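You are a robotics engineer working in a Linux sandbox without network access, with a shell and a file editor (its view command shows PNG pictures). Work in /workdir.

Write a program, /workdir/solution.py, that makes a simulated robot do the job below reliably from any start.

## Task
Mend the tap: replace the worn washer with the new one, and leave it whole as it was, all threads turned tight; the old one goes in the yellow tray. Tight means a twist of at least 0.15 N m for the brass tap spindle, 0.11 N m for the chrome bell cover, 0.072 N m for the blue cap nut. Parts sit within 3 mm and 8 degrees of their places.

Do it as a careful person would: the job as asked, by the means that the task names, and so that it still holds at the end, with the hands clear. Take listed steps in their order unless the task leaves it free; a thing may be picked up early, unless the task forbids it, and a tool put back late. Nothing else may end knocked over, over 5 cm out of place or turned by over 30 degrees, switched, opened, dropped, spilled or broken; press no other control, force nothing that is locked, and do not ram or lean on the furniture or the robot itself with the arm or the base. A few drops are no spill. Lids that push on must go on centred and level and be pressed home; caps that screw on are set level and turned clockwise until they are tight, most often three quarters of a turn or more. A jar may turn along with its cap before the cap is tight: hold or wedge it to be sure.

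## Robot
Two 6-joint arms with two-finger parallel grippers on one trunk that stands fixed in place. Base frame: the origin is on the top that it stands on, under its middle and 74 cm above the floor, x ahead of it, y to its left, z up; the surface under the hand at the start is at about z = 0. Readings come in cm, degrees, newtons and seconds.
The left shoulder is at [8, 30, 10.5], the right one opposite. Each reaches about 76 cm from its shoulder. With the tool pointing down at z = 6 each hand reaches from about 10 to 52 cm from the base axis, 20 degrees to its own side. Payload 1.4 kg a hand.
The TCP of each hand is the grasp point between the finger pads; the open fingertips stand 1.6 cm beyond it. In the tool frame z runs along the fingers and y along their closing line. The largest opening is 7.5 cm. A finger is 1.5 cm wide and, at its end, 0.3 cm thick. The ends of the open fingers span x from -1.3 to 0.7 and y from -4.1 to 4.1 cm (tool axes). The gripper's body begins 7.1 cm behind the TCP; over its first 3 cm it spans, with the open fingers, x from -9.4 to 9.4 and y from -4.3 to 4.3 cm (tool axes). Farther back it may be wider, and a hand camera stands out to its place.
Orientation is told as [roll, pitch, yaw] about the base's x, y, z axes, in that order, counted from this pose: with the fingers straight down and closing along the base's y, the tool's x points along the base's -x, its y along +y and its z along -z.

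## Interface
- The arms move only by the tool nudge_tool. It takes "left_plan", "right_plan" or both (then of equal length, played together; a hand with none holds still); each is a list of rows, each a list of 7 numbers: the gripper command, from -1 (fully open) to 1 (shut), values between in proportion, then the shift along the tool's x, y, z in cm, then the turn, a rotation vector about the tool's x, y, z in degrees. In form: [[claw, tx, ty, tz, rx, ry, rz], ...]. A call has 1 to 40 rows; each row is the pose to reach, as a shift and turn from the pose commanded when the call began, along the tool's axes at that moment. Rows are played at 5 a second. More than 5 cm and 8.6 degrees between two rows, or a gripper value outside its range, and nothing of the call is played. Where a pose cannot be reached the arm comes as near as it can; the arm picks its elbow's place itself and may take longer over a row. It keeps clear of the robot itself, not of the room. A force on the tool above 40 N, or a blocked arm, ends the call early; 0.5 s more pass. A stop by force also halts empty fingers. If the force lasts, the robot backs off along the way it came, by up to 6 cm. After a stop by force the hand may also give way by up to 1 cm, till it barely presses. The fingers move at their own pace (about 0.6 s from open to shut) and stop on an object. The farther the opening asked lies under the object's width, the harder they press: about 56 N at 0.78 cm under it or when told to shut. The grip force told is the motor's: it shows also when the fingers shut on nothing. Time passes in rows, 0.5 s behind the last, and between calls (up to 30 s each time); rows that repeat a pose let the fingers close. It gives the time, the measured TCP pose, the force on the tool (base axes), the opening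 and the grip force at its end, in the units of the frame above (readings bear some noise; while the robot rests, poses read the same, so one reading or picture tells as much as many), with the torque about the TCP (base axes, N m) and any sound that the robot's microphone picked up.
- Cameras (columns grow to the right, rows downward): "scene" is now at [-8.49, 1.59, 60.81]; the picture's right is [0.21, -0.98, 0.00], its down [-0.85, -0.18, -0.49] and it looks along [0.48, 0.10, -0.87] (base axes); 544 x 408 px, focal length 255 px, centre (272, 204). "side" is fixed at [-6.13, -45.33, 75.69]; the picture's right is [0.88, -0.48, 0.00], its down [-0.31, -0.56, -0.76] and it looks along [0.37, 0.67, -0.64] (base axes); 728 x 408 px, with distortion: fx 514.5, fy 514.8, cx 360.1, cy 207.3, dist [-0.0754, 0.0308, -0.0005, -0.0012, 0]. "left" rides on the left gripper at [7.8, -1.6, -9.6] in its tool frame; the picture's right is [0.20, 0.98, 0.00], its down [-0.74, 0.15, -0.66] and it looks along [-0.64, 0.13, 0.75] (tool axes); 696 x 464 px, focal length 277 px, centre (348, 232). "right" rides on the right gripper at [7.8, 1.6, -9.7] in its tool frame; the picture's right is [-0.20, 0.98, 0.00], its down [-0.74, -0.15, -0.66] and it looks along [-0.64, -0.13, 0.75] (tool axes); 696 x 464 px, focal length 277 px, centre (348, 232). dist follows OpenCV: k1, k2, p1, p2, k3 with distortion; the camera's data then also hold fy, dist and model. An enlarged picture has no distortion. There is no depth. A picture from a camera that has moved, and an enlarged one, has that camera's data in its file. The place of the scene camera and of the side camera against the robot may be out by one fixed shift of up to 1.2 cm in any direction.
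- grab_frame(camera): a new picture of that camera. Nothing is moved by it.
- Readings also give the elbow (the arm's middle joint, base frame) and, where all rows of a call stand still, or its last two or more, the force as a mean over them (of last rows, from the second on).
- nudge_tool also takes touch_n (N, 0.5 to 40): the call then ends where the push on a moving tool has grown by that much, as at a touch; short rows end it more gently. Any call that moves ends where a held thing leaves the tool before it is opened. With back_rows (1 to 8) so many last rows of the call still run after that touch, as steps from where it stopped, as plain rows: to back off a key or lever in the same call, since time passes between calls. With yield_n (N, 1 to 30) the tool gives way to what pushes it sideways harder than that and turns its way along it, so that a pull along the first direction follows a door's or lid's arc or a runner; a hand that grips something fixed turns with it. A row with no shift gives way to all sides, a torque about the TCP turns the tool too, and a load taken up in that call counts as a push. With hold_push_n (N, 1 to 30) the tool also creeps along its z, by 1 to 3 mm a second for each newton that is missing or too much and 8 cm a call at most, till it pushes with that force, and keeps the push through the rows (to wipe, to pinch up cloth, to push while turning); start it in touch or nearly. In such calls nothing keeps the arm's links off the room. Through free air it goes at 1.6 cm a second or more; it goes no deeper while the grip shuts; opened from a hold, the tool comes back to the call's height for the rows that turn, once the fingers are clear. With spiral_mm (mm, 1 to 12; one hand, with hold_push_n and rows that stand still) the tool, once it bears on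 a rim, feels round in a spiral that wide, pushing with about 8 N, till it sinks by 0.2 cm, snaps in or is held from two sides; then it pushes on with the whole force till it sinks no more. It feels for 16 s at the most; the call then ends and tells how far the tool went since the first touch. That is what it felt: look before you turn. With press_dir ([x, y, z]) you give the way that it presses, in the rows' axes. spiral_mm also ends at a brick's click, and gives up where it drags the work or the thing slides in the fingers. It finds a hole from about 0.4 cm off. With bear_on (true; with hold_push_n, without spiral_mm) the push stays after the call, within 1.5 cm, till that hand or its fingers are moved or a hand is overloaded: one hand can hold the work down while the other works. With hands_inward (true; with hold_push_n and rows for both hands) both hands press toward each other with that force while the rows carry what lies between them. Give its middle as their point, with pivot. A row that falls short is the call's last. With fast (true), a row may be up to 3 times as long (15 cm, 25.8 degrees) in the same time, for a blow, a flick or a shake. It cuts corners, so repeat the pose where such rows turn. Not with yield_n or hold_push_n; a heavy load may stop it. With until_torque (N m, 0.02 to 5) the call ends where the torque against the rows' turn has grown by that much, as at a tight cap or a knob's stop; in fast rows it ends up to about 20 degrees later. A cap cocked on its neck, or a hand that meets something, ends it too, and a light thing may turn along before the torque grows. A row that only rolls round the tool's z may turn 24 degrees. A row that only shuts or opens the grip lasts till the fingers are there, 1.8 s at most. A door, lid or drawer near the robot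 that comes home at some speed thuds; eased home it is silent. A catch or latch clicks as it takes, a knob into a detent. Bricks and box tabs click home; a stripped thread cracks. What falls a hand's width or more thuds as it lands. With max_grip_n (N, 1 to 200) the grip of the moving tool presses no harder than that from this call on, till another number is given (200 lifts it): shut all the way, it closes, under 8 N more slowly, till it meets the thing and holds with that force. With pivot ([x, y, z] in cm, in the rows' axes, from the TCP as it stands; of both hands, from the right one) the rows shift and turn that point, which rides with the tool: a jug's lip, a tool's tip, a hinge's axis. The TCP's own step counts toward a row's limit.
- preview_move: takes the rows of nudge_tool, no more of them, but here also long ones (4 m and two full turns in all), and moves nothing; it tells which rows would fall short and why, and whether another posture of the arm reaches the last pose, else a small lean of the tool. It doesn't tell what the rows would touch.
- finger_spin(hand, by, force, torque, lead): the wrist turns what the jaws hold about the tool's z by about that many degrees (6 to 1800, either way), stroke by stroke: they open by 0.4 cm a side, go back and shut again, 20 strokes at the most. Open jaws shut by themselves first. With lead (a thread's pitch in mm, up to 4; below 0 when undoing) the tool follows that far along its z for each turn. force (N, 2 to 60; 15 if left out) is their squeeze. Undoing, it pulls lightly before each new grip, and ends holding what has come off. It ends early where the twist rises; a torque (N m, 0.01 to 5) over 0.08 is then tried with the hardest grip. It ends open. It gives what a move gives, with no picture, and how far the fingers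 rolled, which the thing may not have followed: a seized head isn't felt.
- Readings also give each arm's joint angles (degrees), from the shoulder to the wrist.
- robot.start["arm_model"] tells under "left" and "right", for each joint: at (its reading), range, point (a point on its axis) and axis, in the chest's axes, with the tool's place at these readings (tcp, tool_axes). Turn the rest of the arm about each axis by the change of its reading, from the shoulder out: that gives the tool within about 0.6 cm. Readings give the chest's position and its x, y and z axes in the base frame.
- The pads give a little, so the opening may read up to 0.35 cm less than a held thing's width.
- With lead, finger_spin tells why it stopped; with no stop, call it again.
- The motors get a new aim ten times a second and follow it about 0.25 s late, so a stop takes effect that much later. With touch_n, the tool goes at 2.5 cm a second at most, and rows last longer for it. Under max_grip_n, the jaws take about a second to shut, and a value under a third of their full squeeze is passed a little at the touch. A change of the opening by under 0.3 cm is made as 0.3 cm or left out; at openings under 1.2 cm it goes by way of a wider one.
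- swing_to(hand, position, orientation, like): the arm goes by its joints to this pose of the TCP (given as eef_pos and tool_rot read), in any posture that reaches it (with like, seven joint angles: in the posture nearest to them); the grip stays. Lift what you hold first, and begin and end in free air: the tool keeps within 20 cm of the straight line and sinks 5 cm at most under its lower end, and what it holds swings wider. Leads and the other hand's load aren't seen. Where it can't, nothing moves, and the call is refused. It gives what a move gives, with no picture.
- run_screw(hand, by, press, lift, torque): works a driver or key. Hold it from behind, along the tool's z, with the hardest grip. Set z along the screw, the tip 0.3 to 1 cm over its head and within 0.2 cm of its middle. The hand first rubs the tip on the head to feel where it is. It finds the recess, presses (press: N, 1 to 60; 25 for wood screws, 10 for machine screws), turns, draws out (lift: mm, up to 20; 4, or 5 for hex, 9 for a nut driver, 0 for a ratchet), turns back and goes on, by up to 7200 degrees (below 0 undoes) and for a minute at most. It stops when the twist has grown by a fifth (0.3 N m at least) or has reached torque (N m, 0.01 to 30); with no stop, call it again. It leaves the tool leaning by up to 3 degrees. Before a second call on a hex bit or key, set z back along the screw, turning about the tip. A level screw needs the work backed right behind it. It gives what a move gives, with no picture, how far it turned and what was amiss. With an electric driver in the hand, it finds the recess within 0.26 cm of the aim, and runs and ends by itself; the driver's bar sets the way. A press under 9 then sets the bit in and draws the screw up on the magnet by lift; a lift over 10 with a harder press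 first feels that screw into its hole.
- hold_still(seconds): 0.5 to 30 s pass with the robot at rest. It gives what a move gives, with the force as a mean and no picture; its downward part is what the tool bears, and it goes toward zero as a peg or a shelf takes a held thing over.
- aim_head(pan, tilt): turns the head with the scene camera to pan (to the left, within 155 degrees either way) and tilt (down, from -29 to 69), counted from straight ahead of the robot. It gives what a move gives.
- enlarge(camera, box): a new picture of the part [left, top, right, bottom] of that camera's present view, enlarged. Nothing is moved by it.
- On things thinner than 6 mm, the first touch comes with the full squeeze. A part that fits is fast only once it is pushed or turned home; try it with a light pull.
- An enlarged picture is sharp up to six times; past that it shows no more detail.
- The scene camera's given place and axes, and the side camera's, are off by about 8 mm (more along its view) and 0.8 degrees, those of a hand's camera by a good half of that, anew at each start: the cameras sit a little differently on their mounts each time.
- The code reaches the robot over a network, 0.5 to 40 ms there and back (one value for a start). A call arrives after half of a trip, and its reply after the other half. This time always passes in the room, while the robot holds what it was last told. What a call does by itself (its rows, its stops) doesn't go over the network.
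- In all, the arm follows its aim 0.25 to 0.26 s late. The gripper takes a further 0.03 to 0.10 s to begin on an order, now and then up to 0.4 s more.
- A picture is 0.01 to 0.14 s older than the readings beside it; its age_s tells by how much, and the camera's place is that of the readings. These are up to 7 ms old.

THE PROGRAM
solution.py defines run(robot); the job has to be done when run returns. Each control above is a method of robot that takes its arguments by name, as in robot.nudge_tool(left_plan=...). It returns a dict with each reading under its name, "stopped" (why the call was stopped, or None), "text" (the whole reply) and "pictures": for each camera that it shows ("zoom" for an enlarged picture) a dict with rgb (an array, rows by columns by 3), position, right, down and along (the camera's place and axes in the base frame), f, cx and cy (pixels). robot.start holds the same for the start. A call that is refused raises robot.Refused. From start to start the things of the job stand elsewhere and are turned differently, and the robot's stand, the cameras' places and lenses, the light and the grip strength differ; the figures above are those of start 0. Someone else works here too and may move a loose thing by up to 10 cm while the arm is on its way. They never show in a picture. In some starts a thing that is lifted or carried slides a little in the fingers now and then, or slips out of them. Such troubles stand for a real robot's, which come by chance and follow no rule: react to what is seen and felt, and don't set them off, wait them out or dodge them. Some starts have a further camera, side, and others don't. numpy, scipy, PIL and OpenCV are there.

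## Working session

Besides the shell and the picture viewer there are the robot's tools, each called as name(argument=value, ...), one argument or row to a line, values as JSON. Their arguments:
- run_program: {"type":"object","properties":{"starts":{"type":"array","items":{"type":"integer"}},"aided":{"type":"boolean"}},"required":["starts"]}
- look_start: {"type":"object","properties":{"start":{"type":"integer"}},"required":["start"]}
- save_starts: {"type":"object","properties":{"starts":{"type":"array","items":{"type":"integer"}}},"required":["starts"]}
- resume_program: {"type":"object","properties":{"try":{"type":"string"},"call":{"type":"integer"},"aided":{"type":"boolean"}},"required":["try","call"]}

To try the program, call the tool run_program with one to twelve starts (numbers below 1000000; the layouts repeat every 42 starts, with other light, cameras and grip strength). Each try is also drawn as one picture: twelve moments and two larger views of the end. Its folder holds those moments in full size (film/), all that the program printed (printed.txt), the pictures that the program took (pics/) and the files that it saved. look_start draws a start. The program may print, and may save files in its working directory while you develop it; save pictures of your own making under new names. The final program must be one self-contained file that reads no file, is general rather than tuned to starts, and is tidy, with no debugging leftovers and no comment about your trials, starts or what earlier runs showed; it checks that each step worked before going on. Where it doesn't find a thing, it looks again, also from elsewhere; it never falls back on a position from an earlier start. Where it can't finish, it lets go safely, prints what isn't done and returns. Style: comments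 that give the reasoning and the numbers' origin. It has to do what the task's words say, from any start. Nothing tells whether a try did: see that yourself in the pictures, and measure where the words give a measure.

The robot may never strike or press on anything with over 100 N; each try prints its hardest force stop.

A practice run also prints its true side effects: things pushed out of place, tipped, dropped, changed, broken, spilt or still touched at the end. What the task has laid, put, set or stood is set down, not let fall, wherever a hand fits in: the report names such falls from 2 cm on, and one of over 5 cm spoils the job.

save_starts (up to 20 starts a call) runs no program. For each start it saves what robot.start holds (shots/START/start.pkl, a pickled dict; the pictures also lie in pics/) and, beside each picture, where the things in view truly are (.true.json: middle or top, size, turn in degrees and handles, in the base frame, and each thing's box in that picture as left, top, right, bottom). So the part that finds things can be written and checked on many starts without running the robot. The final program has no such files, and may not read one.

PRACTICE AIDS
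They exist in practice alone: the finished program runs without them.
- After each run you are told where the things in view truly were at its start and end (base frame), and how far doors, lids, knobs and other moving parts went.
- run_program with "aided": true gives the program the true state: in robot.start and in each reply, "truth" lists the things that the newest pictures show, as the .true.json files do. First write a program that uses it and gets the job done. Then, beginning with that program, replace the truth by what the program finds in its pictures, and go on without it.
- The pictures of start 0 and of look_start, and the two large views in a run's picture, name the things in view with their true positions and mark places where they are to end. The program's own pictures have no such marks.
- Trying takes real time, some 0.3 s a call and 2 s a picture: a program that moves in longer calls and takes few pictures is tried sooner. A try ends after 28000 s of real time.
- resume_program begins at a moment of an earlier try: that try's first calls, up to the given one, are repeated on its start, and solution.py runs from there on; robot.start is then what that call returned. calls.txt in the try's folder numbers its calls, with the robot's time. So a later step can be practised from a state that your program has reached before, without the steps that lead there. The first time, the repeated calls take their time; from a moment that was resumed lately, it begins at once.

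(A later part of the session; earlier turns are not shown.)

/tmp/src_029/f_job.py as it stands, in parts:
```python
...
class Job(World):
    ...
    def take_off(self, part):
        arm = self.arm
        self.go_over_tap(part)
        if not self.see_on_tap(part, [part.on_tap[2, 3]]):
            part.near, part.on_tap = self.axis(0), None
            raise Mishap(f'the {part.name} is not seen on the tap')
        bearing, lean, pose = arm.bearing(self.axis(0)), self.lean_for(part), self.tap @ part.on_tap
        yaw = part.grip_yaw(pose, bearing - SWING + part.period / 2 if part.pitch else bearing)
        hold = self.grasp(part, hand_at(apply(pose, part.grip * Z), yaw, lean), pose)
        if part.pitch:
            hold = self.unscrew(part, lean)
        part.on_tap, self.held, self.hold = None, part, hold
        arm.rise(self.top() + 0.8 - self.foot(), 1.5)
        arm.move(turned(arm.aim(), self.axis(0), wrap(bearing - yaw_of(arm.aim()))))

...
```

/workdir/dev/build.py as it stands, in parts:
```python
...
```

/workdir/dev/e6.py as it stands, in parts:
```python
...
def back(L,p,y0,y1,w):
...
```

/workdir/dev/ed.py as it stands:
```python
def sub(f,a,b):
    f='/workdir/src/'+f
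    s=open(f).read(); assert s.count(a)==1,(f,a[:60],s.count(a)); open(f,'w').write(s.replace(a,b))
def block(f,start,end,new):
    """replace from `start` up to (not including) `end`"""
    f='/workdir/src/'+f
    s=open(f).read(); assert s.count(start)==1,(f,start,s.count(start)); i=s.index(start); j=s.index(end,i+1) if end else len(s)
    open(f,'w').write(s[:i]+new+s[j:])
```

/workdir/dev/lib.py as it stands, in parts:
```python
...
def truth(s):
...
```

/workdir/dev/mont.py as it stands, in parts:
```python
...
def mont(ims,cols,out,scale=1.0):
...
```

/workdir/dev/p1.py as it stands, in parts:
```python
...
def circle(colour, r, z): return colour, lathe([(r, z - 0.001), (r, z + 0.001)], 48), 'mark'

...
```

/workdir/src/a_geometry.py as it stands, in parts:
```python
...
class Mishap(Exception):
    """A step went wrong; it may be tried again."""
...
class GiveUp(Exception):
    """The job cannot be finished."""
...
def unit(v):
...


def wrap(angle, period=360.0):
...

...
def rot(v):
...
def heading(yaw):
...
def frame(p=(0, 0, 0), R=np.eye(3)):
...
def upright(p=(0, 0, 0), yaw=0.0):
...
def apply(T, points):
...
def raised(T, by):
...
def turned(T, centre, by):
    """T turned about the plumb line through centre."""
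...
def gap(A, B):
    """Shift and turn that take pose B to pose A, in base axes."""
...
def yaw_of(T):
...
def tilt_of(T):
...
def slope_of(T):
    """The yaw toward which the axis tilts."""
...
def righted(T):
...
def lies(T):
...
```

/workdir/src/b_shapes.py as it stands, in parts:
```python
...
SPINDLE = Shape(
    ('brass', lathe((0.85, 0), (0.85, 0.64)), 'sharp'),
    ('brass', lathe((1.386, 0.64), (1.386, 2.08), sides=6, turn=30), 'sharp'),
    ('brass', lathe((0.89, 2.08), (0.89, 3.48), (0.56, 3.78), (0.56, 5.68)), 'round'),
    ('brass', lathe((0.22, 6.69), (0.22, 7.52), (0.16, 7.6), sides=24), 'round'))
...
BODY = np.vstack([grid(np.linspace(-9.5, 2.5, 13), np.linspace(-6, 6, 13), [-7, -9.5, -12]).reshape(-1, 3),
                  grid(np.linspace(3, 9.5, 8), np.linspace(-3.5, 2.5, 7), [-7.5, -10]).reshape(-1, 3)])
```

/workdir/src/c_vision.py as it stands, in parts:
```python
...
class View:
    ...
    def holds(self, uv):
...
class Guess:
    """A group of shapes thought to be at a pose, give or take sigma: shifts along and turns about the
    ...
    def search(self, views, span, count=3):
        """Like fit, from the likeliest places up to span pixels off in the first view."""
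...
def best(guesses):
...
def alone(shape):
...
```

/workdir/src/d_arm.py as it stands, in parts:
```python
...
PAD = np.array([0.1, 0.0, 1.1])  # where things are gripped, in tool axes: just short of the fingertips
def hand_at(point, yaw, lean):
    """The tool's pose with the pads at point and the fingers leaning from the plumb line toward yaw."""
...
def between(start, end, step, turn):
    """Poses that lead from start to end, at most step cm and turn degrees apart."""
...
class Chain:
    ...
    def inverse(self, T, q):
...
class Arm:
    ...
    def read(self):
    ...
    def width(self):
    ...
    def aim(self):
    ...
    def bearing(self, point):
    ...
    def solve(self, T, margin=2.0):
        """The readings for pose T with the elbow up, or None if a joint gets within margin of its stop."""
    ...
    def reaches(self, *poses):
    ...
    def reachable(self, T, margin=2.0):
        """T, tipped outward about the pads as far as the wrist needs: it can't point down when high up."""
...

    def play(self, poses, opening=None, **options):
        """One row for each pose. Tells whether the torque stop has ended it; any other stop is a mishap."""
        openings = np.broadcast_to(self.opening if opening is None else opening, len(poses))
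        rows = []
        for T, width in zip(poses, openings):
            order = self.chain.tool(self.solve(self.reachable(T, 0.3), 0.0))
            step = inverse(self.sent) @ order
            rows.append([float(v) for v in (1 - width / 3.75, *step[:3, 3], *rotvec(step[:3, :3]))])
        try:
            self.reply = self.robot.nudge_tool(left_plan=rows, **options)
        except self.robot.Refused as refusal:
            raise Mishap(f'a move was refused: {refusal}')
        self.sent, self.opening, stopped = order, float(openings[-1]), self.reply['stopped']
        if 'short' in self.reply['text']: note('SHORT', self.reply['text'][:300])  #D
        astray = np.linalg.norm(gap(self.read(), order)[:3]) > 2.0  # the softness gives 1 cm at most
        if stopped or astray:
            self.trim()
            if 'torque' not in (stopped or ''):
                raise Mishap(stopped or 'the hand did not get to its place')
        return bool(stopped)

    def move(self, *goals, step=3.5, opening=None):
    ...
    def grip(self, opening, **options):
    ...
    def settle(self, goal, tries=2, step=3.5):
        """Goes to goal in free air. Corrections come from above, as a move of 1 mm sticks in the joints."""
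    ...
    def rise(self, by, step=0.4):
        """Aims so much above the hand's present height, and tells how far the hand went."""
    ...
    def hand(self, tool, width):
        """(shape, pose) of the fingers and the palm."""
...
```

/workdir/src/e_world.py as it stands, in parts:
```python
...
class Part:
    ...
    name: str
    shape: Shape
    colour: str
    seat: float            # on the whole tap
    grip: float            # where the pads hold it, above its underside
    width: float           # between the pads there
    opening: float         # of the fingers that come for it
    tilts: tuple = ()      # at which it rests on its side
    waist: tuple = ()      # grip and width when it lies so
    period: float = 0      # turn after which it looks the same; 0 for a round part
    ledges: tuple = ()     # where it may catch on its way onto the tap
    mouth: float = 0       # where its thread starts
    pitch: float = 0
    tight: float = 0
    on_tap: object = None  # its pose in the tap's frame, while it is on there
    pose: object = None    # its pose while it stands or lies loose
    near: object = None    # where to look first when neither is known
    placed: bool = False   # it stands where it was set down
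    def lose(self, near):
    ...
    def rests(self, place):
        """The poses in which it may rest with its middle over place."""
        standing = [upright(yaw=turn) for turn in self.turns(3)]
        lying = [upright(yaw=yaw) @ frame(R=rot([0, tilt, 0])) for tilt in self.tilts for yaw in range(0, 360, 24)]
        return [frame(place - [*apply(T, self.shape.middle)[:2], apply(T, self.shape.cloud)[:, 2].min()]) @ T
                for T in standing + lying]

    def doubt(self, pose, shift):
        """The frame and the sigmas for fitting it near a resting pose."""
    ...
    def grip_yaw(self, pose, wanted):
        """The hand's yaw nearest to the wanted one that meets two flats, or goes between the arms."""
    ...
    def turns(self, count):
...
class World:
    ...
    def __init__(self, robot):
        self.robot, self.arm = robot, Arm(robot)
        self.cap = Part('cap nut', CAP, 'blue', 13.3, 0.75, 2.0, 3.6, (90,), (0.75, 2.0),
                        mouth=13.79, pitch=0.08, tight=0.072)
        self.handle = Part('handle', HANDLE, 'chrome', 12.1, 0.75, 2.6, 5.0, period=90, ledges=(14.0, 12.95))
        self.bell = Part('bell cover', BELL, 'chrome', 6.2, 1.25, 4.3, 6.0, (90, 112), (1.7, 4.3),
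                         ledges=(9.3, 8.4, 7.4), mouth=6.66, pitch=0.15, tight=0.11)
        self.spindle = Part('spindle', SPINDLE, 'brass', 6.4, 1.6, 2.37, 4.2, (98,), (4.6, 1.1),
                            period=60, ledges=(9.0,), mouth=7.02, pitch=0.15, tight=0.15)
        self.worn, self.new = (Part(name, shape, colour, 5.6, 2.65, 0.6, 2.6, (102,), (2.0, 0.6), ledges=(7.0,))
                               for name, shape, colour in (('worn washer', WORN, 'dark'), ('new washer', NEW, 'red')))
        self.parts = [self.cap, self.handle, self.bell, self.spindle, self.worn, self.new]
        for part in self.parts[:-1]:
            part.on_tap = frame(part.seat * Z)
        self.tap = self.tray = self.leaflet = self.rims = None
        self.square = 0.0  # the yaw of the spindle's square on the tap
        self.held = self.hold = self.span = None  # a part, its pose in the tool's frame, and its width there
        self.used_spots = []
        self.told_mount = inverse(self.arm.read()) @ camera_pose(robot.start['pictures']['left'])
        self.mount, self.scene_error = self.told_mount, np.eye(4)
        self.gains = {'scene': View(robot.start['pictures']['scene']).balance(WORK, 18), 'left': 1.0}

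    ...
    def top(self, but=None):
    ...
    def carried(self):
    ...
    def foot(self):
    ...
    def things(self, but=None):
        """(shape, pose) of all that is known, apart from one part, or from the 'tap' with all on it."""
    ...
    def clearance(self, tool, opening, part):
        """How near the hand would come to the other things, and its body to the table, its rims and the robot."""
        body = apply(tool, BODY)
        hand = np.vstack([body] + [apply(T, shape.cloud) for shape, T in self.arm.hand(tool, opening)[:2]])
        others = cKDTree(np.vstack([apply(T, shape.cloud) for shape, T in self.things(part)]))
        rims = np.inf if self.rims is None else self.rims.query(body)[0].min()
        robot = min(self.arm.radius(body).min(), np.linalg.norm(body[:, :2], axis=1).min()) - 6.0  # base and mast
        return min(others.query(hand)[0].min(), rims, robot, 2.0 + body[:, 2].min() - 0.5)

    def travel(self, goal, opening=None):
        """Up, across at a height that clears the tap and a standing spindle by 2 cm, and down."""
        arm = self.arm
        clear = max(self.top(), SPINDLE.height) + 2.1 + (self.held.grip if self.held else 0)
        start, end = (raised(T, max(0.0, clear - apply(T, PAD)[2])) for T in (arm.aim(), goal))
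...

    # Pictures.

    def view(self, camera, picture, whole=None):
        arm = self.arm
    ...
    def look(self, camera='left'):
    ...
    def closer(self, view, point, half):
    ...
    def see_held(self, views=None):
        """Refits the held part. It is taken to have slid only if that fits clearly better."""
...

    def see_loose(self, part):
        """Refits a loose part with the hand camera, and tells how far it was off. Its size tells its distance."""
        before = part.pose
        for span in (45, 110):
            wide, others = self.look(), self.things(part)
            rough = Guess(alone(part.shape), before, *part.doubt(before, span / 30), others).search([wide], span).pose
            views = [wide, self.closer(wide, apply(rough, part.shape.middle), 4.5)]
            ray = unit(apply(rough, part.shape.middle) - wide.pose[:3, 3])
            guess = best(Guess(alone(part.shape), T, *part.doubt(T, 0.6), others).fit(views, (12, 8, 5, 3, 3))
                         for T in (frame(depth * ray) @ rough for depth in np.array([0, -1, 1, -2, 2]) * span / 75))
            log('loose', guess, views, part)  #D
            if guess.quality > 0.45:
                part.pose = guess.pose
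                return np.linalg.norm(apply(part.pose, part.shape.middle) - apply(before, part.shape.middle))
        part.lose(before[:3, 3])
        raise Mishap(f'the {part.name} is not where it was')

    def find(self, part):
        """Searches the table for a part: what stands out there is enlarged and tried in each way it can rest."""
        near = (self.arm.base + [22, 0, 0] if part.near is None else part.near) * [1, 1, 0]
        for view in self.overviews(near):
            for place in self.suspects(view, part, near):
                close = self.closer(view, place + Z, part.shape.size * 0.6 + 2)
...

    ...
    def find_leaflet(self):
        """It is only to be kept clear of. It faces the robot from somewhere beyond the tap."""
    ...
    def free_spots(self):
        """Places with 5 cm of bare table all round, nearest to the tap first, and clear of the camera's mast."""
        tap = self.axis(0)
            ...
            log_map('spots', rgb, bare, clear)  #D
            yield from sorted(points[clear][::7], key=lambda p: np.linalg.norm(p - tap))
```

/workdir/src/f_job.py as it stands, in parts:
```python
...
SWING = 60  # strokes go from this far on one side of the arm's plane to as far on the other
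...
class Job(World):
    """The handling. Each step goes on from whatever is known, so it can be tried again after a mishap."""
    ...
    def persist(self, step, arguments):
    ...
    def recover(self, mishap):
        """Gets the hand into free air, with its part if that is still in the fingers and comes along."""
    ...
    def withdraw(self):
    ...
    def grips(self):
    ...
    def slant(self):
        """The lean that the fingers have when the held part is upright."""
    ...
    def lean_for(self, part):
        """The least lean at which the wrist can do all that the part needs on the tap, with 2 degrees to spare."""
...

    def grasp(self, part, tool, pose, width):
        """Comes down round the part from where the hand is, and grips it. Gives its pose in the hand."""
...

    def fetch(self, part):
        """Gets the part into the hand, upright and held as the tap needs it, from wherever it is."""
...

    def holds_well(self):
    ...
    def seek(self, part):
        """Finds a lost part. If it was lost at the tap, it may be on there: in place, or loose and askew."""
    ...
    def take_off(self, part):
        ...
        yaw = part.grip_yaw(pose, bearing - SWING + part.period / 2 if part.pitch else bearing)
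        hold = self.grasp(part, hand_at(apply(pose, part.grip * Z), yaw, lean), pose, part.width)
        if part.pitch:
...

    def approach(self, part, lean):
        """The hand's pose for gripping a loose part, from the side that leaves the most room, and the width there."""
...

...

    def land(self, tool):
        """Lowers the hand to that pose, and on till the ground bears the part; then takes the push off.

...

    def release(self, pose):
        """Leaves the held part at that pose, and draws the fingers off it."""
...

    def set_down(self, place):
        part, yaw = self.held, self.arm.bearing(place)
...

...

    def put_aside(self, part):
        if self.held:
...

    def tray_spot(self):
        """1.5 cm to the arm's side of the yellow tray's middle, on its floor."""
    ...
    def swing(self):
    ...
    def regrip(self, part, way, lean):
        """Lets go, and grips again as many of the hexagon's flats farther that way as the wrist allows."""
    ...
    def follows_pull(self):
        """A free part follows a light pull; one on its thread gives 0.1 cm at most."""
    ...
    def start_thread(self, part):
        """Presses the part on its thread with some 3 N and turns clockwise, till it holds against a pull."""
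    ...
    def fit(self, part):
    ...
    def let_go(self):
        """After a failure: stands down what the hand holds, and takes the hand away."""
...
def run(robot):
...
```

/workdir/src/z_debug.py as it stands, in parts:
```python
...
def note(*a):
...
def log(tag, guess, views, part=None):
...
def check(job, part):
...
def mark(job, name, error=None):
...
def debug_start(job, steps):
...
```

View /workdir/v/a.png

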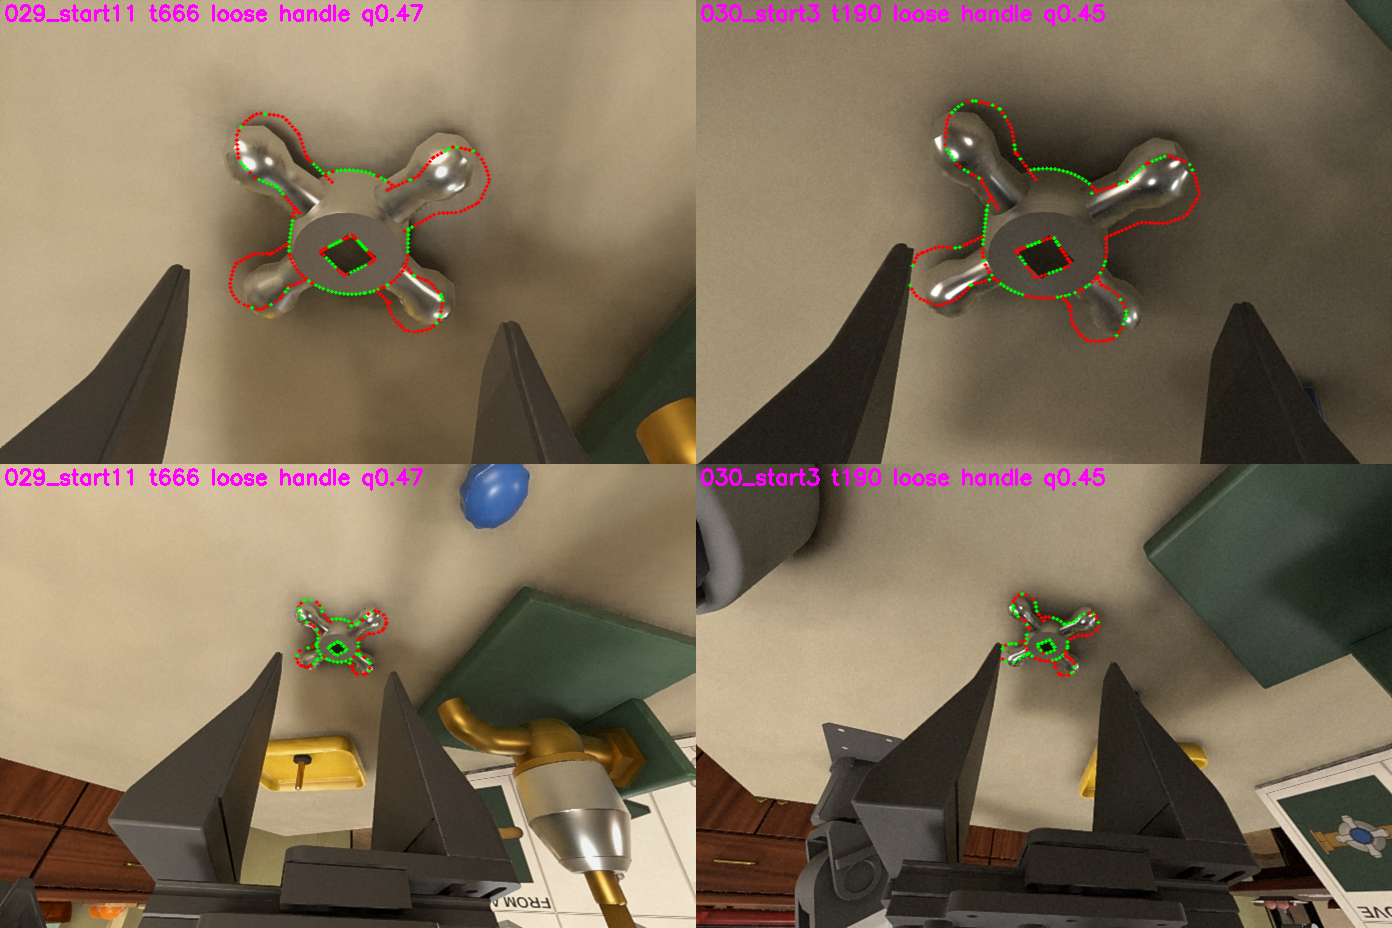

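```bash
cd /workdir; rm -rf /tmp/src_030; cp -r src /tmp/src_030; cat > /tmp/e.py <<'E'
import sys; sys.path.insert(0,'/workdir/dev')
from ed import *
W='e_world.py'; J='f_job.py'; A='d_arm.py'
sub(W,"    waist: tuple = ()      # grip and width when it lies so\n","    waist: float = 0       # where the pads take it when it lies so\n")
sub(W,"(90,), (0.75, 2.0),\n                        mouth","(90,), 0.75, mouth")
sub(W,"(90, 112), (1.7, 4.3),","(90, 112), 1.7,")
sub(W,"(98,), (4.6, 1.1),","(99,), 5.0,")
sub(W,"(102,), (2.0, 0.6),","(102,), 2.4,")
sub(W,"        self.used_spots = []\n","        self.failed = []  # the hand's poses in which taking a loose part or setting one down went wrong\n")
sub(W,"- 6.0  # base and mast","- 6.5  # base and mast")
block(W,"    def travel(self","    # Pictures.",'''    def underside(self, tool):
        """The height of the lowest point of the hand and what it holds."""
        load = [apply(self.hold, self.held.shape.cloud)] if self.held else []
        return apply(tool, np.vstack([PAD, BODY, *load]))[:, 2].min()

    def travel(self, goal, opening=None):
        """Up, across at a height that clears the tap and a standing spindle by 2 cm, and down."""
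        arm, clear = self.arm, max(self.top(), SPINDLE.height) + 2.1

        def high(T):
            return arm.reachable(raised(T, max(0.0, clear - self.underside(T))))
        arm.move(*map(high, arm.sweep(high(arm.aim()), high(goal))), arm.reachable(goal), opening=opening)

''')
sub(A,"    def play(self",'''    def sweep(self, start, end):
        """Poses on the joints' straight way between two: it leads round the base, and unwinds the wrist."""
        first, last = self.solve(start), self.solve(end)
        count = 2 + int(np.abs(last - first).max() / 13)
        return [self.chain.tool(q + self.offsets) for q in np.linspace(first, last, count)]

    def play(self''')
block(W,"    def see_loose(self","    def find(self",'''    def see_loose(self, part):
        """Refits a loose part with the hand camera, and tells how far it was off. Its size tells its distance."""
        before, others, middle = part.pose, self.things(part), part.shape.middle

        def refit(poses):
            return best(Guess(alone(part.shape), T, *part.doubt(T, 0.6), others).fit(views, (12, 8, 5, 3, 3)) for T in poses)
        for span in (45, 110):
            wide = self.look()
            rough = Guess(alone(part.shape), before, *part.doubt(before, span / 30), others).search([wide], span).pose
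            views = [wide, self.closer(wide, apply(rough, middle), 4.5)]
            ray = unit(apply(rough, middle) - wide.pose[:3, 3])
            guess = refit(frame(depth * span / 75 * ray) @ rough for depth in (0, -1, 1, -2, 2))
            if part.period or lies(before):
                guess = refit(turned(guess.pose, apply(guess.pose, middle), turn) for turn in (0, -12, 12, -24, 24))
            log('loose', guess, views, part)  #D
            if guess.quality > 0.45:
                part.pose = guess.pose
                return np.linalg.norm(apply(part.pose, middle) - apply(before, middle))
        part.lose(before[:3, 3])
        raise Mishap(f'the {part.name} is not where it was')

''')
sub(W,"for turn in self.turns(3)]\n        lying","for turn in self.turns(6)]\n        lying")
sub(W,'''        """Places with 5 cm of bare table all round, nearest to the tap first, and clear of the camera's mast."""''','''        """For each view, the places with 5 cm of bare table all round, nearest to the tap first, clear of the mast."""''')
sub(W,"            yield from sorted(points[clear][::7], key=lambda p: np.linalg.norm(p - tap))","            yield sorted(points[::4, ::4][clear[::4, ::4]], key=lambda p: np.linalg.norm(p - tap))")

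block(J,"    def grasp(self","    def fetch(self",'''    def shut(self, part, width=None):
        """Grips the part. One that lies may be met at any of its widths."""
        self.arm.grip(0.0, max_grip_n=25)
        self.span = self.arm.width()
        note('closed', part.name, self.span)  #D
        if self.span < 0.3 or abs(self.span - (width or self.span)) > 0.5:
            raise Mishap(f'the fingers missed the {part.name}')

    def grasp(self, part, tool, pose):
        """Comes down round the part from where the hand is, and grips it. Gives its pose in the hand."""
        arm = self.arm
        arm.move(arm.reachable(raised(tool, apply(arm.aim(), PAD)[2] - apply(tool, PAD)[2])), raised(tool, 0.8), step=2.5)
        arm.settle(tool, step=1.0)
        hold = inverse(arm.pose()) @ pose
        self.shut(part, None if lies(pose) else part.width)
        # The fingers draw it to their middle, and its axis in line with the pads.
        axis = hold[:3, 2]
        nip = apply(hold, apply(inverse(hold), PAD) * Z)
        return frame(nip * [1, 0, 1], rot(np.degrees(np.cross(axis, axis * [1, 0, 1])))) @ frame(-nip) @ hold

''')
sub(J,"yaw, lean), pose, part.width)","yaw, lean), pose)")
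block(J,"    def approach(self","    def land(self",'''    def failed_before(self, tool):
        return any(np.linalg.norm(gap(tool, T) / ([4] * 3 + [12] * 3)) < 1 for T in self.failed)

    def approach(self, part, lean):
        """The hand's pose for gripping a loose part: from the side that leaves the most room, or another after a miss."""
        arm, pose = self.arm, part.pose
        centre = apply(pose, (part.waist if lies(pose) and part.waist else part.grip) * Z)
        if lies(pose):  # the fingers turn it into line if they come a little askew
            ways = [(slope_of(pose) + end + turn, lean)
                    for turn in (0, 18, -18) for lean in (10, -10, 25, -25, 38, -38) for end in (0, 180)]
        else:
            ways = [(part.grip_yaw(pose, arm.bearing(centre) + turn), lean)
                    for lean in (lean, -15, 38, -38) for turn in (0, 30, -30, 60, -60, 90, -90)]
        choices = []
        for tool in (hand_at(centre, *way) for way in ways):
            if arm.reaches(tool, raised(tool, 3)):
                room = min(self.clearance(tool, part.opening, part), 1.5)
                choices += [(room - self.failed_before(tool), tool)] * bool(room > 0)
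        if not choices:
            raise GiveUp(f'the {part.name} is out of reach')
        return max(choices, key=lambda choice: choice[0])[1]

    def pick_up(self, part):
        """Looks from just above the part, again if it was far off, and takes it."""
        arm, lean = self.arm, self.lean_for(part)
        tool = self.approach(part, lean)
        for _ in range(3):
            above = apply(part.pose, part.shape.cloud)[:, 2].max() + 2.5 - apply(tool, PAD)[2]
            self.travel(frame(above * Z - heading(yaw_of(tool))) @ tool, part.opening)
            off, before = self.see_loose(part), tool
            tool = self.approach(part, lean)
            if off < 1.2 and np.linalg.norm(gap(tool, before)[3:]) < 20:
                break
        part.placed = False
        self.failed.append(tool)
        self.hold = self.grasp(part, tool, part.pose)
        self.failed.pop()
        self.held, part.pose = part, None
        arm.rise(3, 1.5)

''')
block(J,"    def set_down(self","    def put_aside(self",'''    def resting(self, place, yaw, lean):
        """The hand's pose, with the pads over place, in which the held part touches the ground there."""
        tool = hand_at(place, yaw, lean)
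        return raised(tool, place[2] - apply(tool @ self.hold, self.held.shape.cloud)[:, 2].min())

    def standing(self, place, yaw):
        """The same with the part upright, or as nearly as the hand's body allows; the part then rights itself.

        At the table the fingers can lean by 36 degrees, and by 5 more for each cm of height.
        """
        most = 36 + 5 * apply(inverse(self.hold), PAD)[2]
        return self.resting(place, yaw, np.clip(self.slant(), -most, most))

    def site(self, poses):
        """A free place and a yaw at which the hand has room for poses(place, yaw), and to come back."""
        arm, part = self.arm, self.held
        for places in self.free_spots():
            places = [place for place in places
                      if all(np.linalg.norm(p.pose[:3, 3] - place) > 8 for p in self.parts if p.pose is not None)]
            for turn in (0, 60, -60, 90, -90):
                for place in places:
                    yaw = arm.bearing(place) + turn
                    if all(not self.failed_before(T) and self.clearance(T, 7.5, part) > 1.8 and arm.reaches(T, raised(T, 3))
                           for T in poses(place, yaw)):
                        note('site', part.name, place, turn)  #D
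                        return place, yaw
        raise GiveUp(f'there is no room for the {part.name}')

    def set_down(self, place, yaw):
        part = self.held
        self.failed.append(self.standing(place, yaw))
        self.travel(raised(self.standing(place, yaw), 1.5))
        self.see_held()
        self.land(self.standing(place, yaw))
        note('stood', tilt_of(self.carried()), self.slant())  #D
        self.release(righted(self.carried()))
        if abs(self.slant()) < 40:  # else the hand camera looks past it
            self.see_loose(part)
            part.placed = True
        self.failed.pop()
        check(self, part)  #D

    def lean_grip(self):
        """Lays a part that is held on its side down, and grips it again with the fingers leaning toward its foot.

        Swung over to lean as far the other way, the hand then has it upright.
        """
        arm, part, side = self.arm, self.held, -np.sign(self.slant())
        tilt = min(part.tilts, key=lambda t: abs(t - self.rest_tilt))

        def poses(place, yaw):
            laid = self.resting(place, yaw, side * tilt + self.slant())
            return laid, hand_at(apply(laid, PAD) + 0.15 * Z, yaw, side * 40)
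        laid, leaning = poses(*self.site(poses))
        self.failed.append(laid)
        self.travel(raised(laid, 1.5))
        self.land(laid)
        pose, pad = self.carried(), apply(arm.pose(), PAD)
        arm.grip(self.span + 0.7)  # the fingers stay round it, so that it can't roll away
        arm.move(*[frame(pad + 0.15 * Z - T[:3, :3] @ PAD, T[:3, :3]) for T in between(laid, leaning, 9, 7)])
        self.hold = inverse(arm.pose()) @ pose
        self.shut(part)
        self.failed.pop()
        arm.rise(3, 1.5)

    def put_down(self):
        """Stands the held part on the table."""
        if self.held.tilts and abs(self.slant()) > 44 + 5 * self.held.waist + self.held.give:
            self.lean_grip()
        self.set_down(*self.site(lambda place, yaw: [self.standing(place, yaw)]))

''')
E
echo
```

```text
(no output)
```

```bash
cd /workdir; python3 - <<'E'
s=open('/tmp/e.py').read()
s=s.replace("""        tilt = min(part.tilts, key=lambda t: abs(t - self.rest_tilt))
""","").replace("side * tilt + self.slant())","np.clip(side * part.tilts[0] + self.slant(), -40, 40))")
s=s.replace("abs(self.slant()) > 44 + 5 * self.held.waist + self.held.give","abs(self.slant()) > 64")
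s=s.replace("            part.placed = True\n","").replace("        part.placed = False\n","")
s=s.replace("""arm, clear = self.arm, max(self.top(), SPINDLE.height) + 2.1
""","""arm, loose = self.arm, [p.pose[2, 3] + p.shape.height for p in self.parts if p.pose is not None]
        clear = max(self.top(), SPINDLE.height, *loose) + 2.1
""").replace("clears the tap and a standing spindle by 2 cm","clears the tap and the parts by 2 cm")
s+='''
sub(W,"    placed: bool = False   # it stands where it was set down\\n","")
sub(W,"self.near, self.on_tap, self.pose, self.placed = near, None, None, False","self.near, self.on_tap, self.pose = near, None, None")
block(J,"    def fetch(self","    def holds_well(self",\'\'\'    def take(self, part):
        """Gets the part into the hand from wherever it is."""
        if part.on_tap is None and part.pose is None:
            self.seek(part)
        if part.on_tap is None:
            self.pick_up(part)
        else:
            self.take_off(part)
        if not self.grips():
            raise Mishap(f'the {part.name} has slipped')

    def fetch(self, part):
        """Takes the part till it is held as the tap needs it. After a mishap it may have shifted, so it starts afresh."""
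        for _ in range(4):
            if self.held:
                self.put_down()
            self.take(part)
            if abs(self.slant()) < 50:
                self.see_held()
                check(self, part)  #D
                if self.holds_well():
                    return
        raise Mishap(f'the {part.name} does not sit well in the fingers')

\'\'\')
sub(J,"if T is not None and tilt_of(T) < 4 and T[2, 3] < max(part.seat, part.mouth) + 0.3:","if T is not None and tilt_of(T) < 4 and np.hypot(*T[:2, 3]) < 0.3 and T[2, 3] < max(part.seat, part.mouth) + 0.3:")
block(J,"    def put_aside(self","    def tray_spot(self",\'\'\'    def put_aside(self, part):
        if not self.held:
            self.take(part)
        self.put_down()

\'\'\')
sub(J,"self.set_down(self.tray_spot())","self.set_down(self.tray_spot(), bearing)")
block(J,"    def follows_pull(self","    def start_thread(self",\'\'\'    def follows_pull(self):
        """Of a pull by 0.9 cm the arm's give swallows up to half. A part on its thread follows by 0.1 cm at most."""
        arm, aim = self.arm, self.arm.aim()
        went = arm.rise(0.9)
        if 0.15 < went < 0.4:
            went += arm.rise(0.9)
        note('pull', went)  #D
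        if went < 0.4:
            arm.move(aim)
        return went >= 0.4

    def unscrew(self, part, lean):
        """Strokes till the part comes away; gives its pose in the hand."""
        arm = self.arm
        while part.on_tap[2, 3] < part.mouth + 0.4:
            hold = inverse(arm.pose()) @ self.tap @ part.on_tap
            # It is pulled before the fingers let go, from a turn before the thread's end, and 0.05 for the view.
            if part.on_tap[2, 3] > part.mouth - part.pitch - 0.05 and self.follows_pull():
                note('off', part.name, part.on_tap[2, 3])  #D
                return hold
            if self.swing() > SWING / 2:
                self.regrip(part, -1, lean)
            self.turn(part, SWING - self.swing(), 20)
        raise Mishap(f'the {part.name} does not come off')

\'\'\')
block(J,"    def let_go(self","\\n\\ndef run(robot)",\'\'\'    def let_go(self):
        """After a failure: lays down what the hand holds, and takes the hand away."""
        self.recover(None)
        if self.held:
            lean = self.slant() if abs(self.slant()) < 40 else 0
            tool = self.resting(*self.site(lambda place, yaw: [self.resting(place, yaw, lean)]), lean)
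            self.travel(raised(tool, 1.5))
            self.land(tool)
            self.release(self.carried())
        self.withdraw()
\'\'\')
block(J,"def run(robot)",None,\'\'\'def run(robot):
    job = Job(robot)
    steps = job.steps()
    job, steps = debug_start(job, steps)  #D
    while steps:
        name, step, arguments = steps[0]
        try:
            mark(job, name)  #D
            job.persist(step, arguments)
        except GiveUp as reason:
            print(f'Giving up: {reason}. Not done: {"; ".join(name for name, _, _ in steps)}.')
            note('GAVE UP', reason)  #D
            break
        steps.pop(0)
    else:
        note('DONE')  #D
        return print('The tap is mended.')
    try:
        job.persist(job.let_go, ())
    except GiveUp as reason:
        print(f'The hand could not be taken clear: {reason}.')
\'\'\')
'''
open('/tmp/e.py','w').write(s)
E
python3 /tmp/e.py && python3 dev/build.py dev/x2.py; grep -n "placed\|used_spots\|park(" src/*.py
```

```text
1750 lines
src/c_vision.py:122:        eye, placed, columns = view.pose[:3, 3], [(shape, T @ place) for shape, place in group], []
src/c_vision.py:123:        for shape, W in placed:
src/c_vision.py:128:        c = c[view.shows(c[:, :3], placed + list(others))]
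```

```bash
cd /workdir/dev; cat > room.py <<'E'
from lib import *
from multiprocessing import Pool
class R:
    class Refused(Exception): pass
    def __init__(s,k): s.start=pickle.load(open(f'{D}/shots/{k}/start.pkl','rb'))
    def grab_frame(s,camera): return s.start
def one(k):
    r=R(k); job=Job(r); t=truth(k); h=t['tap in its holder']
    job.tap=upright([*t['blue cap nut']['centre'][:2],0],h['yaw'])
    job.find_leaflet(); v=job.look('scene'); job.overviews=lambda *a: [v]
    sp=list(job.free_spots()); job.free_spots=lambda: sp
    job.new.pose=upright([*t['new washer']['centre'][:2],0.5])
    def hold(p,h,lean): job.held=p; job.hold=inverse(hand_at(h*Z,0,lean))
    def site(f):
        t0=time.time()
        try: pl,y=job.site(f); return pl,f'{wrap(y-job.arm.bearing(pl)):.0f}'
        except GiveUp: return None,'NONE'
    out=[k,len(sp[0])]; t0=time.time()
    for p in job.parts[:4]:
        hold(p,p.grip,job.lean_for(p)); pl,s=site(lambda pl,y:[job.standing(pl,y)]); out.append(s)
        p.on_tap=None; p.pose=None if pl is None else upright(pl)
    for p in (job.cap,job.bell,job.spindle,job.new):
        keep,p.pose=p.pose,None; o=[]
        for side in (1,-1):
            hold(p,p.waist,-side*(p.tilts[0]-10))
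            def poses(place,yaw):
                laid=job.resting(place,yaw,np.clip(side*p.tilts[0]+job.slant(),-40,40)); return laid,hand_at(apply(laid,PAD)+0.15*Z,yaw,side*40)
            o.append(site(poses)[1])
            hold(p,p.waist,-side*(p.tilts[0]-40)); o.append(site(lambda pl,y:[job.standing(pl,y)])[1])
        p.pose=keep; out.append(p.name[:4]+':'+','.join(o))
    return ' '.join(map(str,out))+f' {time.time()-t0:.0f}s'
if __name__=='__main__':
    for l in Pool(2).imap(one,[int(a) for a in sys.argv[1:]] or range(42)): print(l,flush=True)
E
OMP_NUM_THREADS=1 timeout 570 python3 room.py
```

```text
0 135 0 0 0 0 cap :0,60,60,0 bell:0,60,60,0 spin:0,90,60,0 new :0,90,60,0 9s
1 166 0 0 0 0 cap :0,-60,-60,0 bell:0,NONE,90,0 spin:0,NONE,-90,0 new :0,NONE,-90,0 16s
2 157 0 0 0 0 cap :0,90,90,0 bell:0,90,90,0 spin:0,NONE,90,0 new :0,NONE,90,0 18s
3 81 0 0 0 0 cap :0,-90,-90,0 bell:60,-90,-90,-60 spin:0,NONE,-90,0 new :-60,NONE,-90,-60 8s
4 137 0 0 0 0 cap :0,-90,-90,0 bell:0,-90,60,0 spin:0,NONE,-90,0 new :0,NONE,-90,0 10s
5 95 0 0 0 0 cap :0,-90,-90,0 bell:0,NONE,90,0 spin:0,NONE,-90,0 new :0,NONE,-90,0 12s
6 115 0 0 0 0 cap :0,90,90,0 bell:0,90,90,0 spin:0,NONE,90,0 new :0,90,90,0 17s
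7 143 0 0 0 0 cap :0,90,90,0 bell:0,90,90,0 spin:0,NONE,90,0 new :0,90,90,0 20s
8 115 0 0 0 0 cap :0,NONE,NONE,0 bell:0,NONE,-90,0 spin:0,NONE,-90,0 new :NONE,NONE,NONE,0 8s
9 160 0 0 0 0 cap :60,-90,90,0 bell:0,-90,90,0 spin:60,NONE,90,0 new :60,-90,-90,0 18s
10 199 0 0 0 0 cap :0,60,60,0 bell:0,-90,-90,0 spin:0,NONE,-90,0 new :0,-90,-90,0 17s
11 233 0 0 0 0 cap :0,60,60,0 bell:0,60,60,0 spin:0,90,60,0 new :0,90,60,0 21s
12 107 0 0 0 0 cap :0,90,90,0 bell:0,-90,90,0 spin:0,NONE,90,0 new :0,NONE,90,0 9s
13 102 0 0 0 0 cap :0,-90,-90,0 bell:0,90,60,0 spin:0,NONE,-90,0 new :0,NONE,-90,0 7s
14 109 0 0 0 0 cap :0,NONE,NONE,0 bell:0,NONE,-90,0 spin:0,NONE,90,0 new :60,NONE,NONE,0 8s
15 138 0 0 0 0 cap :0,90,90,0 bell:0,-90,90,0 spin:0,NONE,90,0 new :0,NONE,-90,0 12s
16 140 0 0 0 0 cap :0,90,90,0 bell:0,-90,-90,0 spin:0,NONE,90,0 new :0,NONE,90,0 11s
17 151 0 0 0 0 cap :0,60,60,0 bell:0,60,60,0 spin:0,90,60,0 new :0,90,60,0 13s
18 63 0 0 0 0 cap :60,-90,-90,60 bell:0,NONE,-90,0 spin:0,NONE,-90,0 new :90,NONE,-90,60 9s
19 118 0 0 0 0 cap :0,90,-90,0 bell:0,90,90,0 spin:0,NONE,90,0 new :0,-90,90,0 14s
20 151 0 0 0 0 cap :0,90,90,0 bell:0,NONE,90,0 spin:0,NONE,90,0 new :0,NONE,90,0 19s
21 143 0 0 0 0 cap :0,90,90,0 bell:0,90,90,0 spin:0,NONE,90,0 new :0,90,90,0 11s
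22 128 0 0 0 0 cap :0,90,90,60 bell:0,90,90,60 spin:0,NONE,90,0 new :60,NONE,90,60 19s
23 176 0 0 0 0 cap :0,90,90,0 bell:0,90,90,0 spin:0,NONE,90,0 new :0,90,90,0 17s
24 86 0 0 0 0 cap :60,-90,-90,0 bell:0,NONE,-90,0 spin:0,NONE,90,0 new :60,NONE,-90,0 8s
25 117 0 0 0 0 cap :0,90,90,0 bell:0,90,90,0 spin:0,NONE,90,0 new :0,90,90,0 15s
26 155 0 0 0 0 cap :0,-90,90,0 bell:0,90,90,0 spin:0,NONE,NONE,0 new :0,NONE,NONE,0 16s
27 109 0 0 0 0 cap :60,-90,-90,60 bell:0,-90,-90,0 spin:0,NONE,90,0 new :90,NONE,-90,60 8s
28 152 0 0 0 0 cap :0,NONE,NONE,0 bell:0,-60,-60,0 spin:0,NONE,90,0 new :0,NONE,NONE,0 10s
29 62 0 0 0 0 cap :0,NONE,NONE,0 bell:0,NONE,NONE,0 spin:60,NONE,-90,60 new :NONE,NONE,NONE,NONE 7s
30 115 0 0 0 0 cap :0,60,60,0 bell:0,60,60,0 spin:0,90,60,0 new :0,90,60,0 12s
31 202 0 0 0 0 cap :0,60,60,0 bell:0,60,60,0 spin:0,90,60,0 new :0,90,60,0 17s
32 133 0 0 0 0 cap :0,-90,-90,0 bell:0,-90,-90,0 spin:0,NONE,-90,0 new :0,-90,-90,0 13s
33 234 0 0 0 0 cap :0,90,90,0 bell:0,90,90,0 spin:0,NONE,90,0 new :0,90,90,0 28s
34 117 0 0 0 0 cap :0,90,90,0 bell:0,NONE,90,0 spin:0,NONE,90,0 new :0,NONE,90,0 8s
35 171 0 0 0 0 cap :0,90,90,0 bell:0,90,90,0 spin:0,NONE,90,0 new :0,90,90,0 23s
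36 172 0 0 0 0 cap :0,60,60,0 bell:0,60,60,0 spin:0,90,60,0 new :0,90,60,0 18s
37 203 0 0 0 0 cap :0,-60,90,0 bell:0,60,60,0 spin:0,NONE,90,0 new :0,90,90,0 26s
38 119 0 0 0 0 cap :0,90,90,0 bell:0,90,90,0 spin:0,NONE,90,0 new :0,90,90,0 17s
39 89 0 0 0 0 cap :0,90,90,0 bell:0,90,90,0 spin:0,NONE,90,0 new :0,90,90,0 11s
40 136 0 0 0 0 cap :0,-90,-90,0 bell:0,-90,-90,0 spin:0,NONE,90,0 new :0,NONE,-90,0 13s
41 141 0 0 0 0 cap :0,-60,-60,0 bell:0,90,-60,0 spin:0,NONE,-60,0 new :0,-90,-60,0 14s
```

```bash
cd /workdir/dev; OMP_NUM_THREADS=1 python3 - <<'E'
from room import *
job=Job(R(0)); arm=job.arm
for h,lean in ((0.9,-40),(2.4,-48),(5,-50),(5,-59),(5,59),(0.9,40)):
    print('h',h,'lean',lean)
    for turn in ((60,75,90,100,110,120,130,140) if lean<0 else (0,60,90,110,130)):
        row=''
        for r in range(12,58,2):
            T=hand_at(arm.base+r*heading(-20)+h*Z,-20+turn,lean)
            row+='#' if arm.reaches(T,raised(T,3)) else ('+' if arm.reaches(T) else '.')
        q=arm.chain.inverse(hand_at(arm.base+32*heading(-20)+h*Z,-20+turn,lean),np.array([20,15,80,65,90,0]))
        print('  ',turn,row,q)
E
```

```text
h 0.9 lean -40
   60 #########++............ [ 1.94 49.65 76.83 85.5  64.56 34.54]
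   75 #############+......... [-1.8  42.09 89.85 74.77 59.03 45.68]
   90 #################+..... [ -4.89  33.8  103.36  62.3   54.34  58.8 ]
   100 ####################+.. [ -6.42  27.87 112.58  52.92  51.94  68.95]
   110 ######################. [ -7.4   21.6  121.87  42.7   50.4   80.38]
   120 ####################### [ -7.62  15.09 131.11  31.82  50.04  93.1 ]
   130 ###############........ [ -6.87   8.48 140.07  20.67  51.25 106.93]
   140 #########.............. [ -4.85   2.03 148.38   9.98  54.42 121.51]
h 2.4 lean -48
   60 #####++................ [ 0.73 55.2  69.48 95.42 61.   29.95]
   75 #########++............ [-3.36 46.74 84.4  83.46 54.37 40.21]
   90 ################+...... [-6.83 37.64 99.52 69.47 48.47 52.91]
   100 ####################... [ -8.64  31.09 109.82  58.65  45.24  63.24]
   110 #####################++ [ -9.89  24.1  120.31  46.41  42.94  75.39]
   120 ####################### [-10.4   16.72 130.92  32.81  42.    89.41]
   130 ###############........ [ -9.88   9.23 141.36  18.39  42.98 104.94]
   140 #########.............. [ -7.98   2.04 151.12   4.26  46.45 121.14]
h 5 lean -50
   60 +++++.................. [  0.48  54.66  66.06 101.49  60.18  28.75]
   75 ####+++++.............. [-3.69 45.71 81.58 89.41 53.28 38.75]
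   90 ##############+........ [-7.24 36.14 97.05 75.44 47.08 51.31]
   100 ###################+... [ -9.11  29.2  107.52  64.61  43.63  61.67]
   110 #####################.. [-10.42  21.7  118.17  52.31  41.12  74.03]
   120 ####################### [-10.99  13.66 128.96  38.58  40.01  88.46]
   130 ###############........ [-10.53   5.31 139.59  24.02  40.92 104.55]
   140 #########.............. [ -8.67  -2.93 149.51  10.    44.47 121.27]
h 5 lean -59
   60 ++..................... [ -0.41  62.34  59.79 109.94  56.89  23.07]
   75 +++++.................. [-4.84 52.8  77.18 96.87 48.85 31.68]
   90 ##########+++.......... [-8.69 42.93 93.98 81.73 41.25 43.26]
   100 ##################+.... [-10.78  35.74 105.38  69.46  36.74  53.62]
   110 #####################.# [-12.32  27.77 117.25  54.56  33.14  67.01]
   120 ####################### [-13.13  19.01 129.76  36.45  31.15  83.93]
   130 ##############......... [-12.91  10.08 142.52  15.8   31.72 103.58]
   140 #########.............. [-11.22   2.19 154.41  -4.76  35.75 123.42]
h 5 lean 59
   0 ....################### [ 20.02 -24.66 158.63 -12.96  90.01   0.01]
   60 ...#################### [ 43.57   4.59 126.41  38.44 148.41  77.66]
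   90 ....................... [ 41.91  29.33  95.91  86.61 142.68 127.99]
   110 ....................... [ 38.38  41.49  78.7  105.75 132.23 146.96]
   130 ....................... [ 33.75  51.29  62.97 119.06 120.46 159.32]
h 0.9 lean 40
   0 ####################### [ 20.01  -8.64 144.92   3.73  90.01   0.01]
   60 ####################### [ 33.79   6.68 125.86  34.29 128.12  69.22]
   90 .....#############+.... [ 33.93  21.11 107.25  63.07 128.6  107.95]
   110 ....................... [ 32.12  29.71  95.69  78.66 122.99 129.34]
   130 ....................... [ 29.3   36.47  86.05  89.95 114.79 146.62]
```

```bash
cd /workdir; python3 - <<'E'
import sys; sys.path.insert(0,'dev')
from ed import *
sub('f_job.py',"for turn in (0, 60, -60, 90, -90):","for turn in (0, 60, -60, 118, -118, 30, -30, 90, -90):  # fingers that lean backward need the far turns")
E
cd dev; OMP_NUM_THREADS=1 timeout 570 python3 room.py | grep NONE
```

```text
3 81 0 0 0 0 cap :0,-90,-90,0 bell:60,-90,-90,-60 spin:0,NONE,-90,0 new :-60,NONE,-90,-60 13s
4 137 0 0 0 0 cap :0,-90,-90,0 bell:0,118,60,0 spin:0,118,118,0 new :0,NONE,-90,0 13s
5 95 0 0 0 0 cap :0,-90,-90,0 bell:0,-118,118,0 spin:0,NONE,-90,0 new :0,NONE,-90,0 18s
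8 115 0 0 0 0 cap :0,NONE,NONE,0 bell:0,NONE,-90,0 spin:0,118,118,0 new :30,NONE,NONE,0 11s
9 160 0 0 0 0 cap :60,-90,90,0 bell:0,118,118,0 spin:60,NONE,90,0 new :60,-90,-90,0 29s
12 107 0 0 0 0 cap :0,118,118,0 bell:0,118,118,0 spin:0,NONE,118,0 new :0,NONE,118,0 11s
13 102 0 0 0 0 cap :0,-118,118,0 bell:0,118,60,0 spin:0,NONE,-90,0 new :0,NONE,-90,0 10s
14 109 0 0 0 0 cap :0,118,118,0 bell:0,NONE,118,0 spin:0,118,118,0 new :60,118,NONE,0 8s
18 63 0 0 0 0 cap :60,-90,-90,60 bell:0,NONE,-90,0 spin:0,-118,-118,0 new :90,NONE,-90,60 12s
24 86 0 0 0 0 cap :60,-90,-90,0 bell:0,NONE,-118,0 spin:0,-118,-118,0 new :60,NONE,-90,0 10s
27 109 0 0 0 0 cap :60,-90,-90,60 bell:0,-90,-90,0 spin:0,118,118,0 new :90,NONE,-90,60 12s
28 152 0 0 0 0 cap :0,NONE,NONE,0 bell:0,-60,-60,0 spin:0,NONE,118,0 new :0,NONE,NONE,0 13s
29 62 0 0 0 0 cap :0,NONE,NONE,0 bell:0,NONE,NONE,0 spin:60,NONE,-90,60 new :NONE,NONE,NONE,30 11s
32 133 0 0 0 0 cap :0,118,118,0 bell:0,118,118,0 spin:0,NONE,118,0 new :0,118,118,0 14s
40 136 0 0 0 0 cap :0,-90,-90,0 bell:0,118,118,0 spin:0,-118,90,0 new :0,NONE,-90,0 18s
```

```bash
cd /workdir/dev; cat > room2.py <<'E'
from room import *
import lib
ims=[]
for k in map(int,sys.argv[1:]):
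    job=Job(R(k)); t=truth(k); h=t['tap in its holder']
    job.tap=upright([*t['blue cap nut']['centre'][:2],0],h['yaw']); job.find_leaflet(); v=job.look('scene'); job.overviews=lambda *a: [v]
    def lm(tag,rgb,a,b):
        im=np.clip(rgb,0,255).astype(np.uint8)[:,:,::-1].copy(); im[a==0]//=2; im[b]=im[b]//2+np.array([0,127,0],np.uint8)
        tap=job.axis(0)
        def px(p): return tuple(int(x) for x in ((p[:2]-tap[:2]+40)/0.4))
        cv2.circle(im,px(job.arm.base),15,(0,0,255),1); cv2.circle(im,px(np.zeros(3)),15,(0,0,255),1)
        ims.append(cv2.resize(np.ascontiguousarray(im.transpose(1,0,2)[::-1,::-1]),None,fx=2.2,fy=2.2))
    lib.log_map=lm; list(job.free_spots())
mont(ims,3,D+'/v/a.png',1)
E
python3 room2.py 3 8 29 28 12 18
```

```text
(no output)
```

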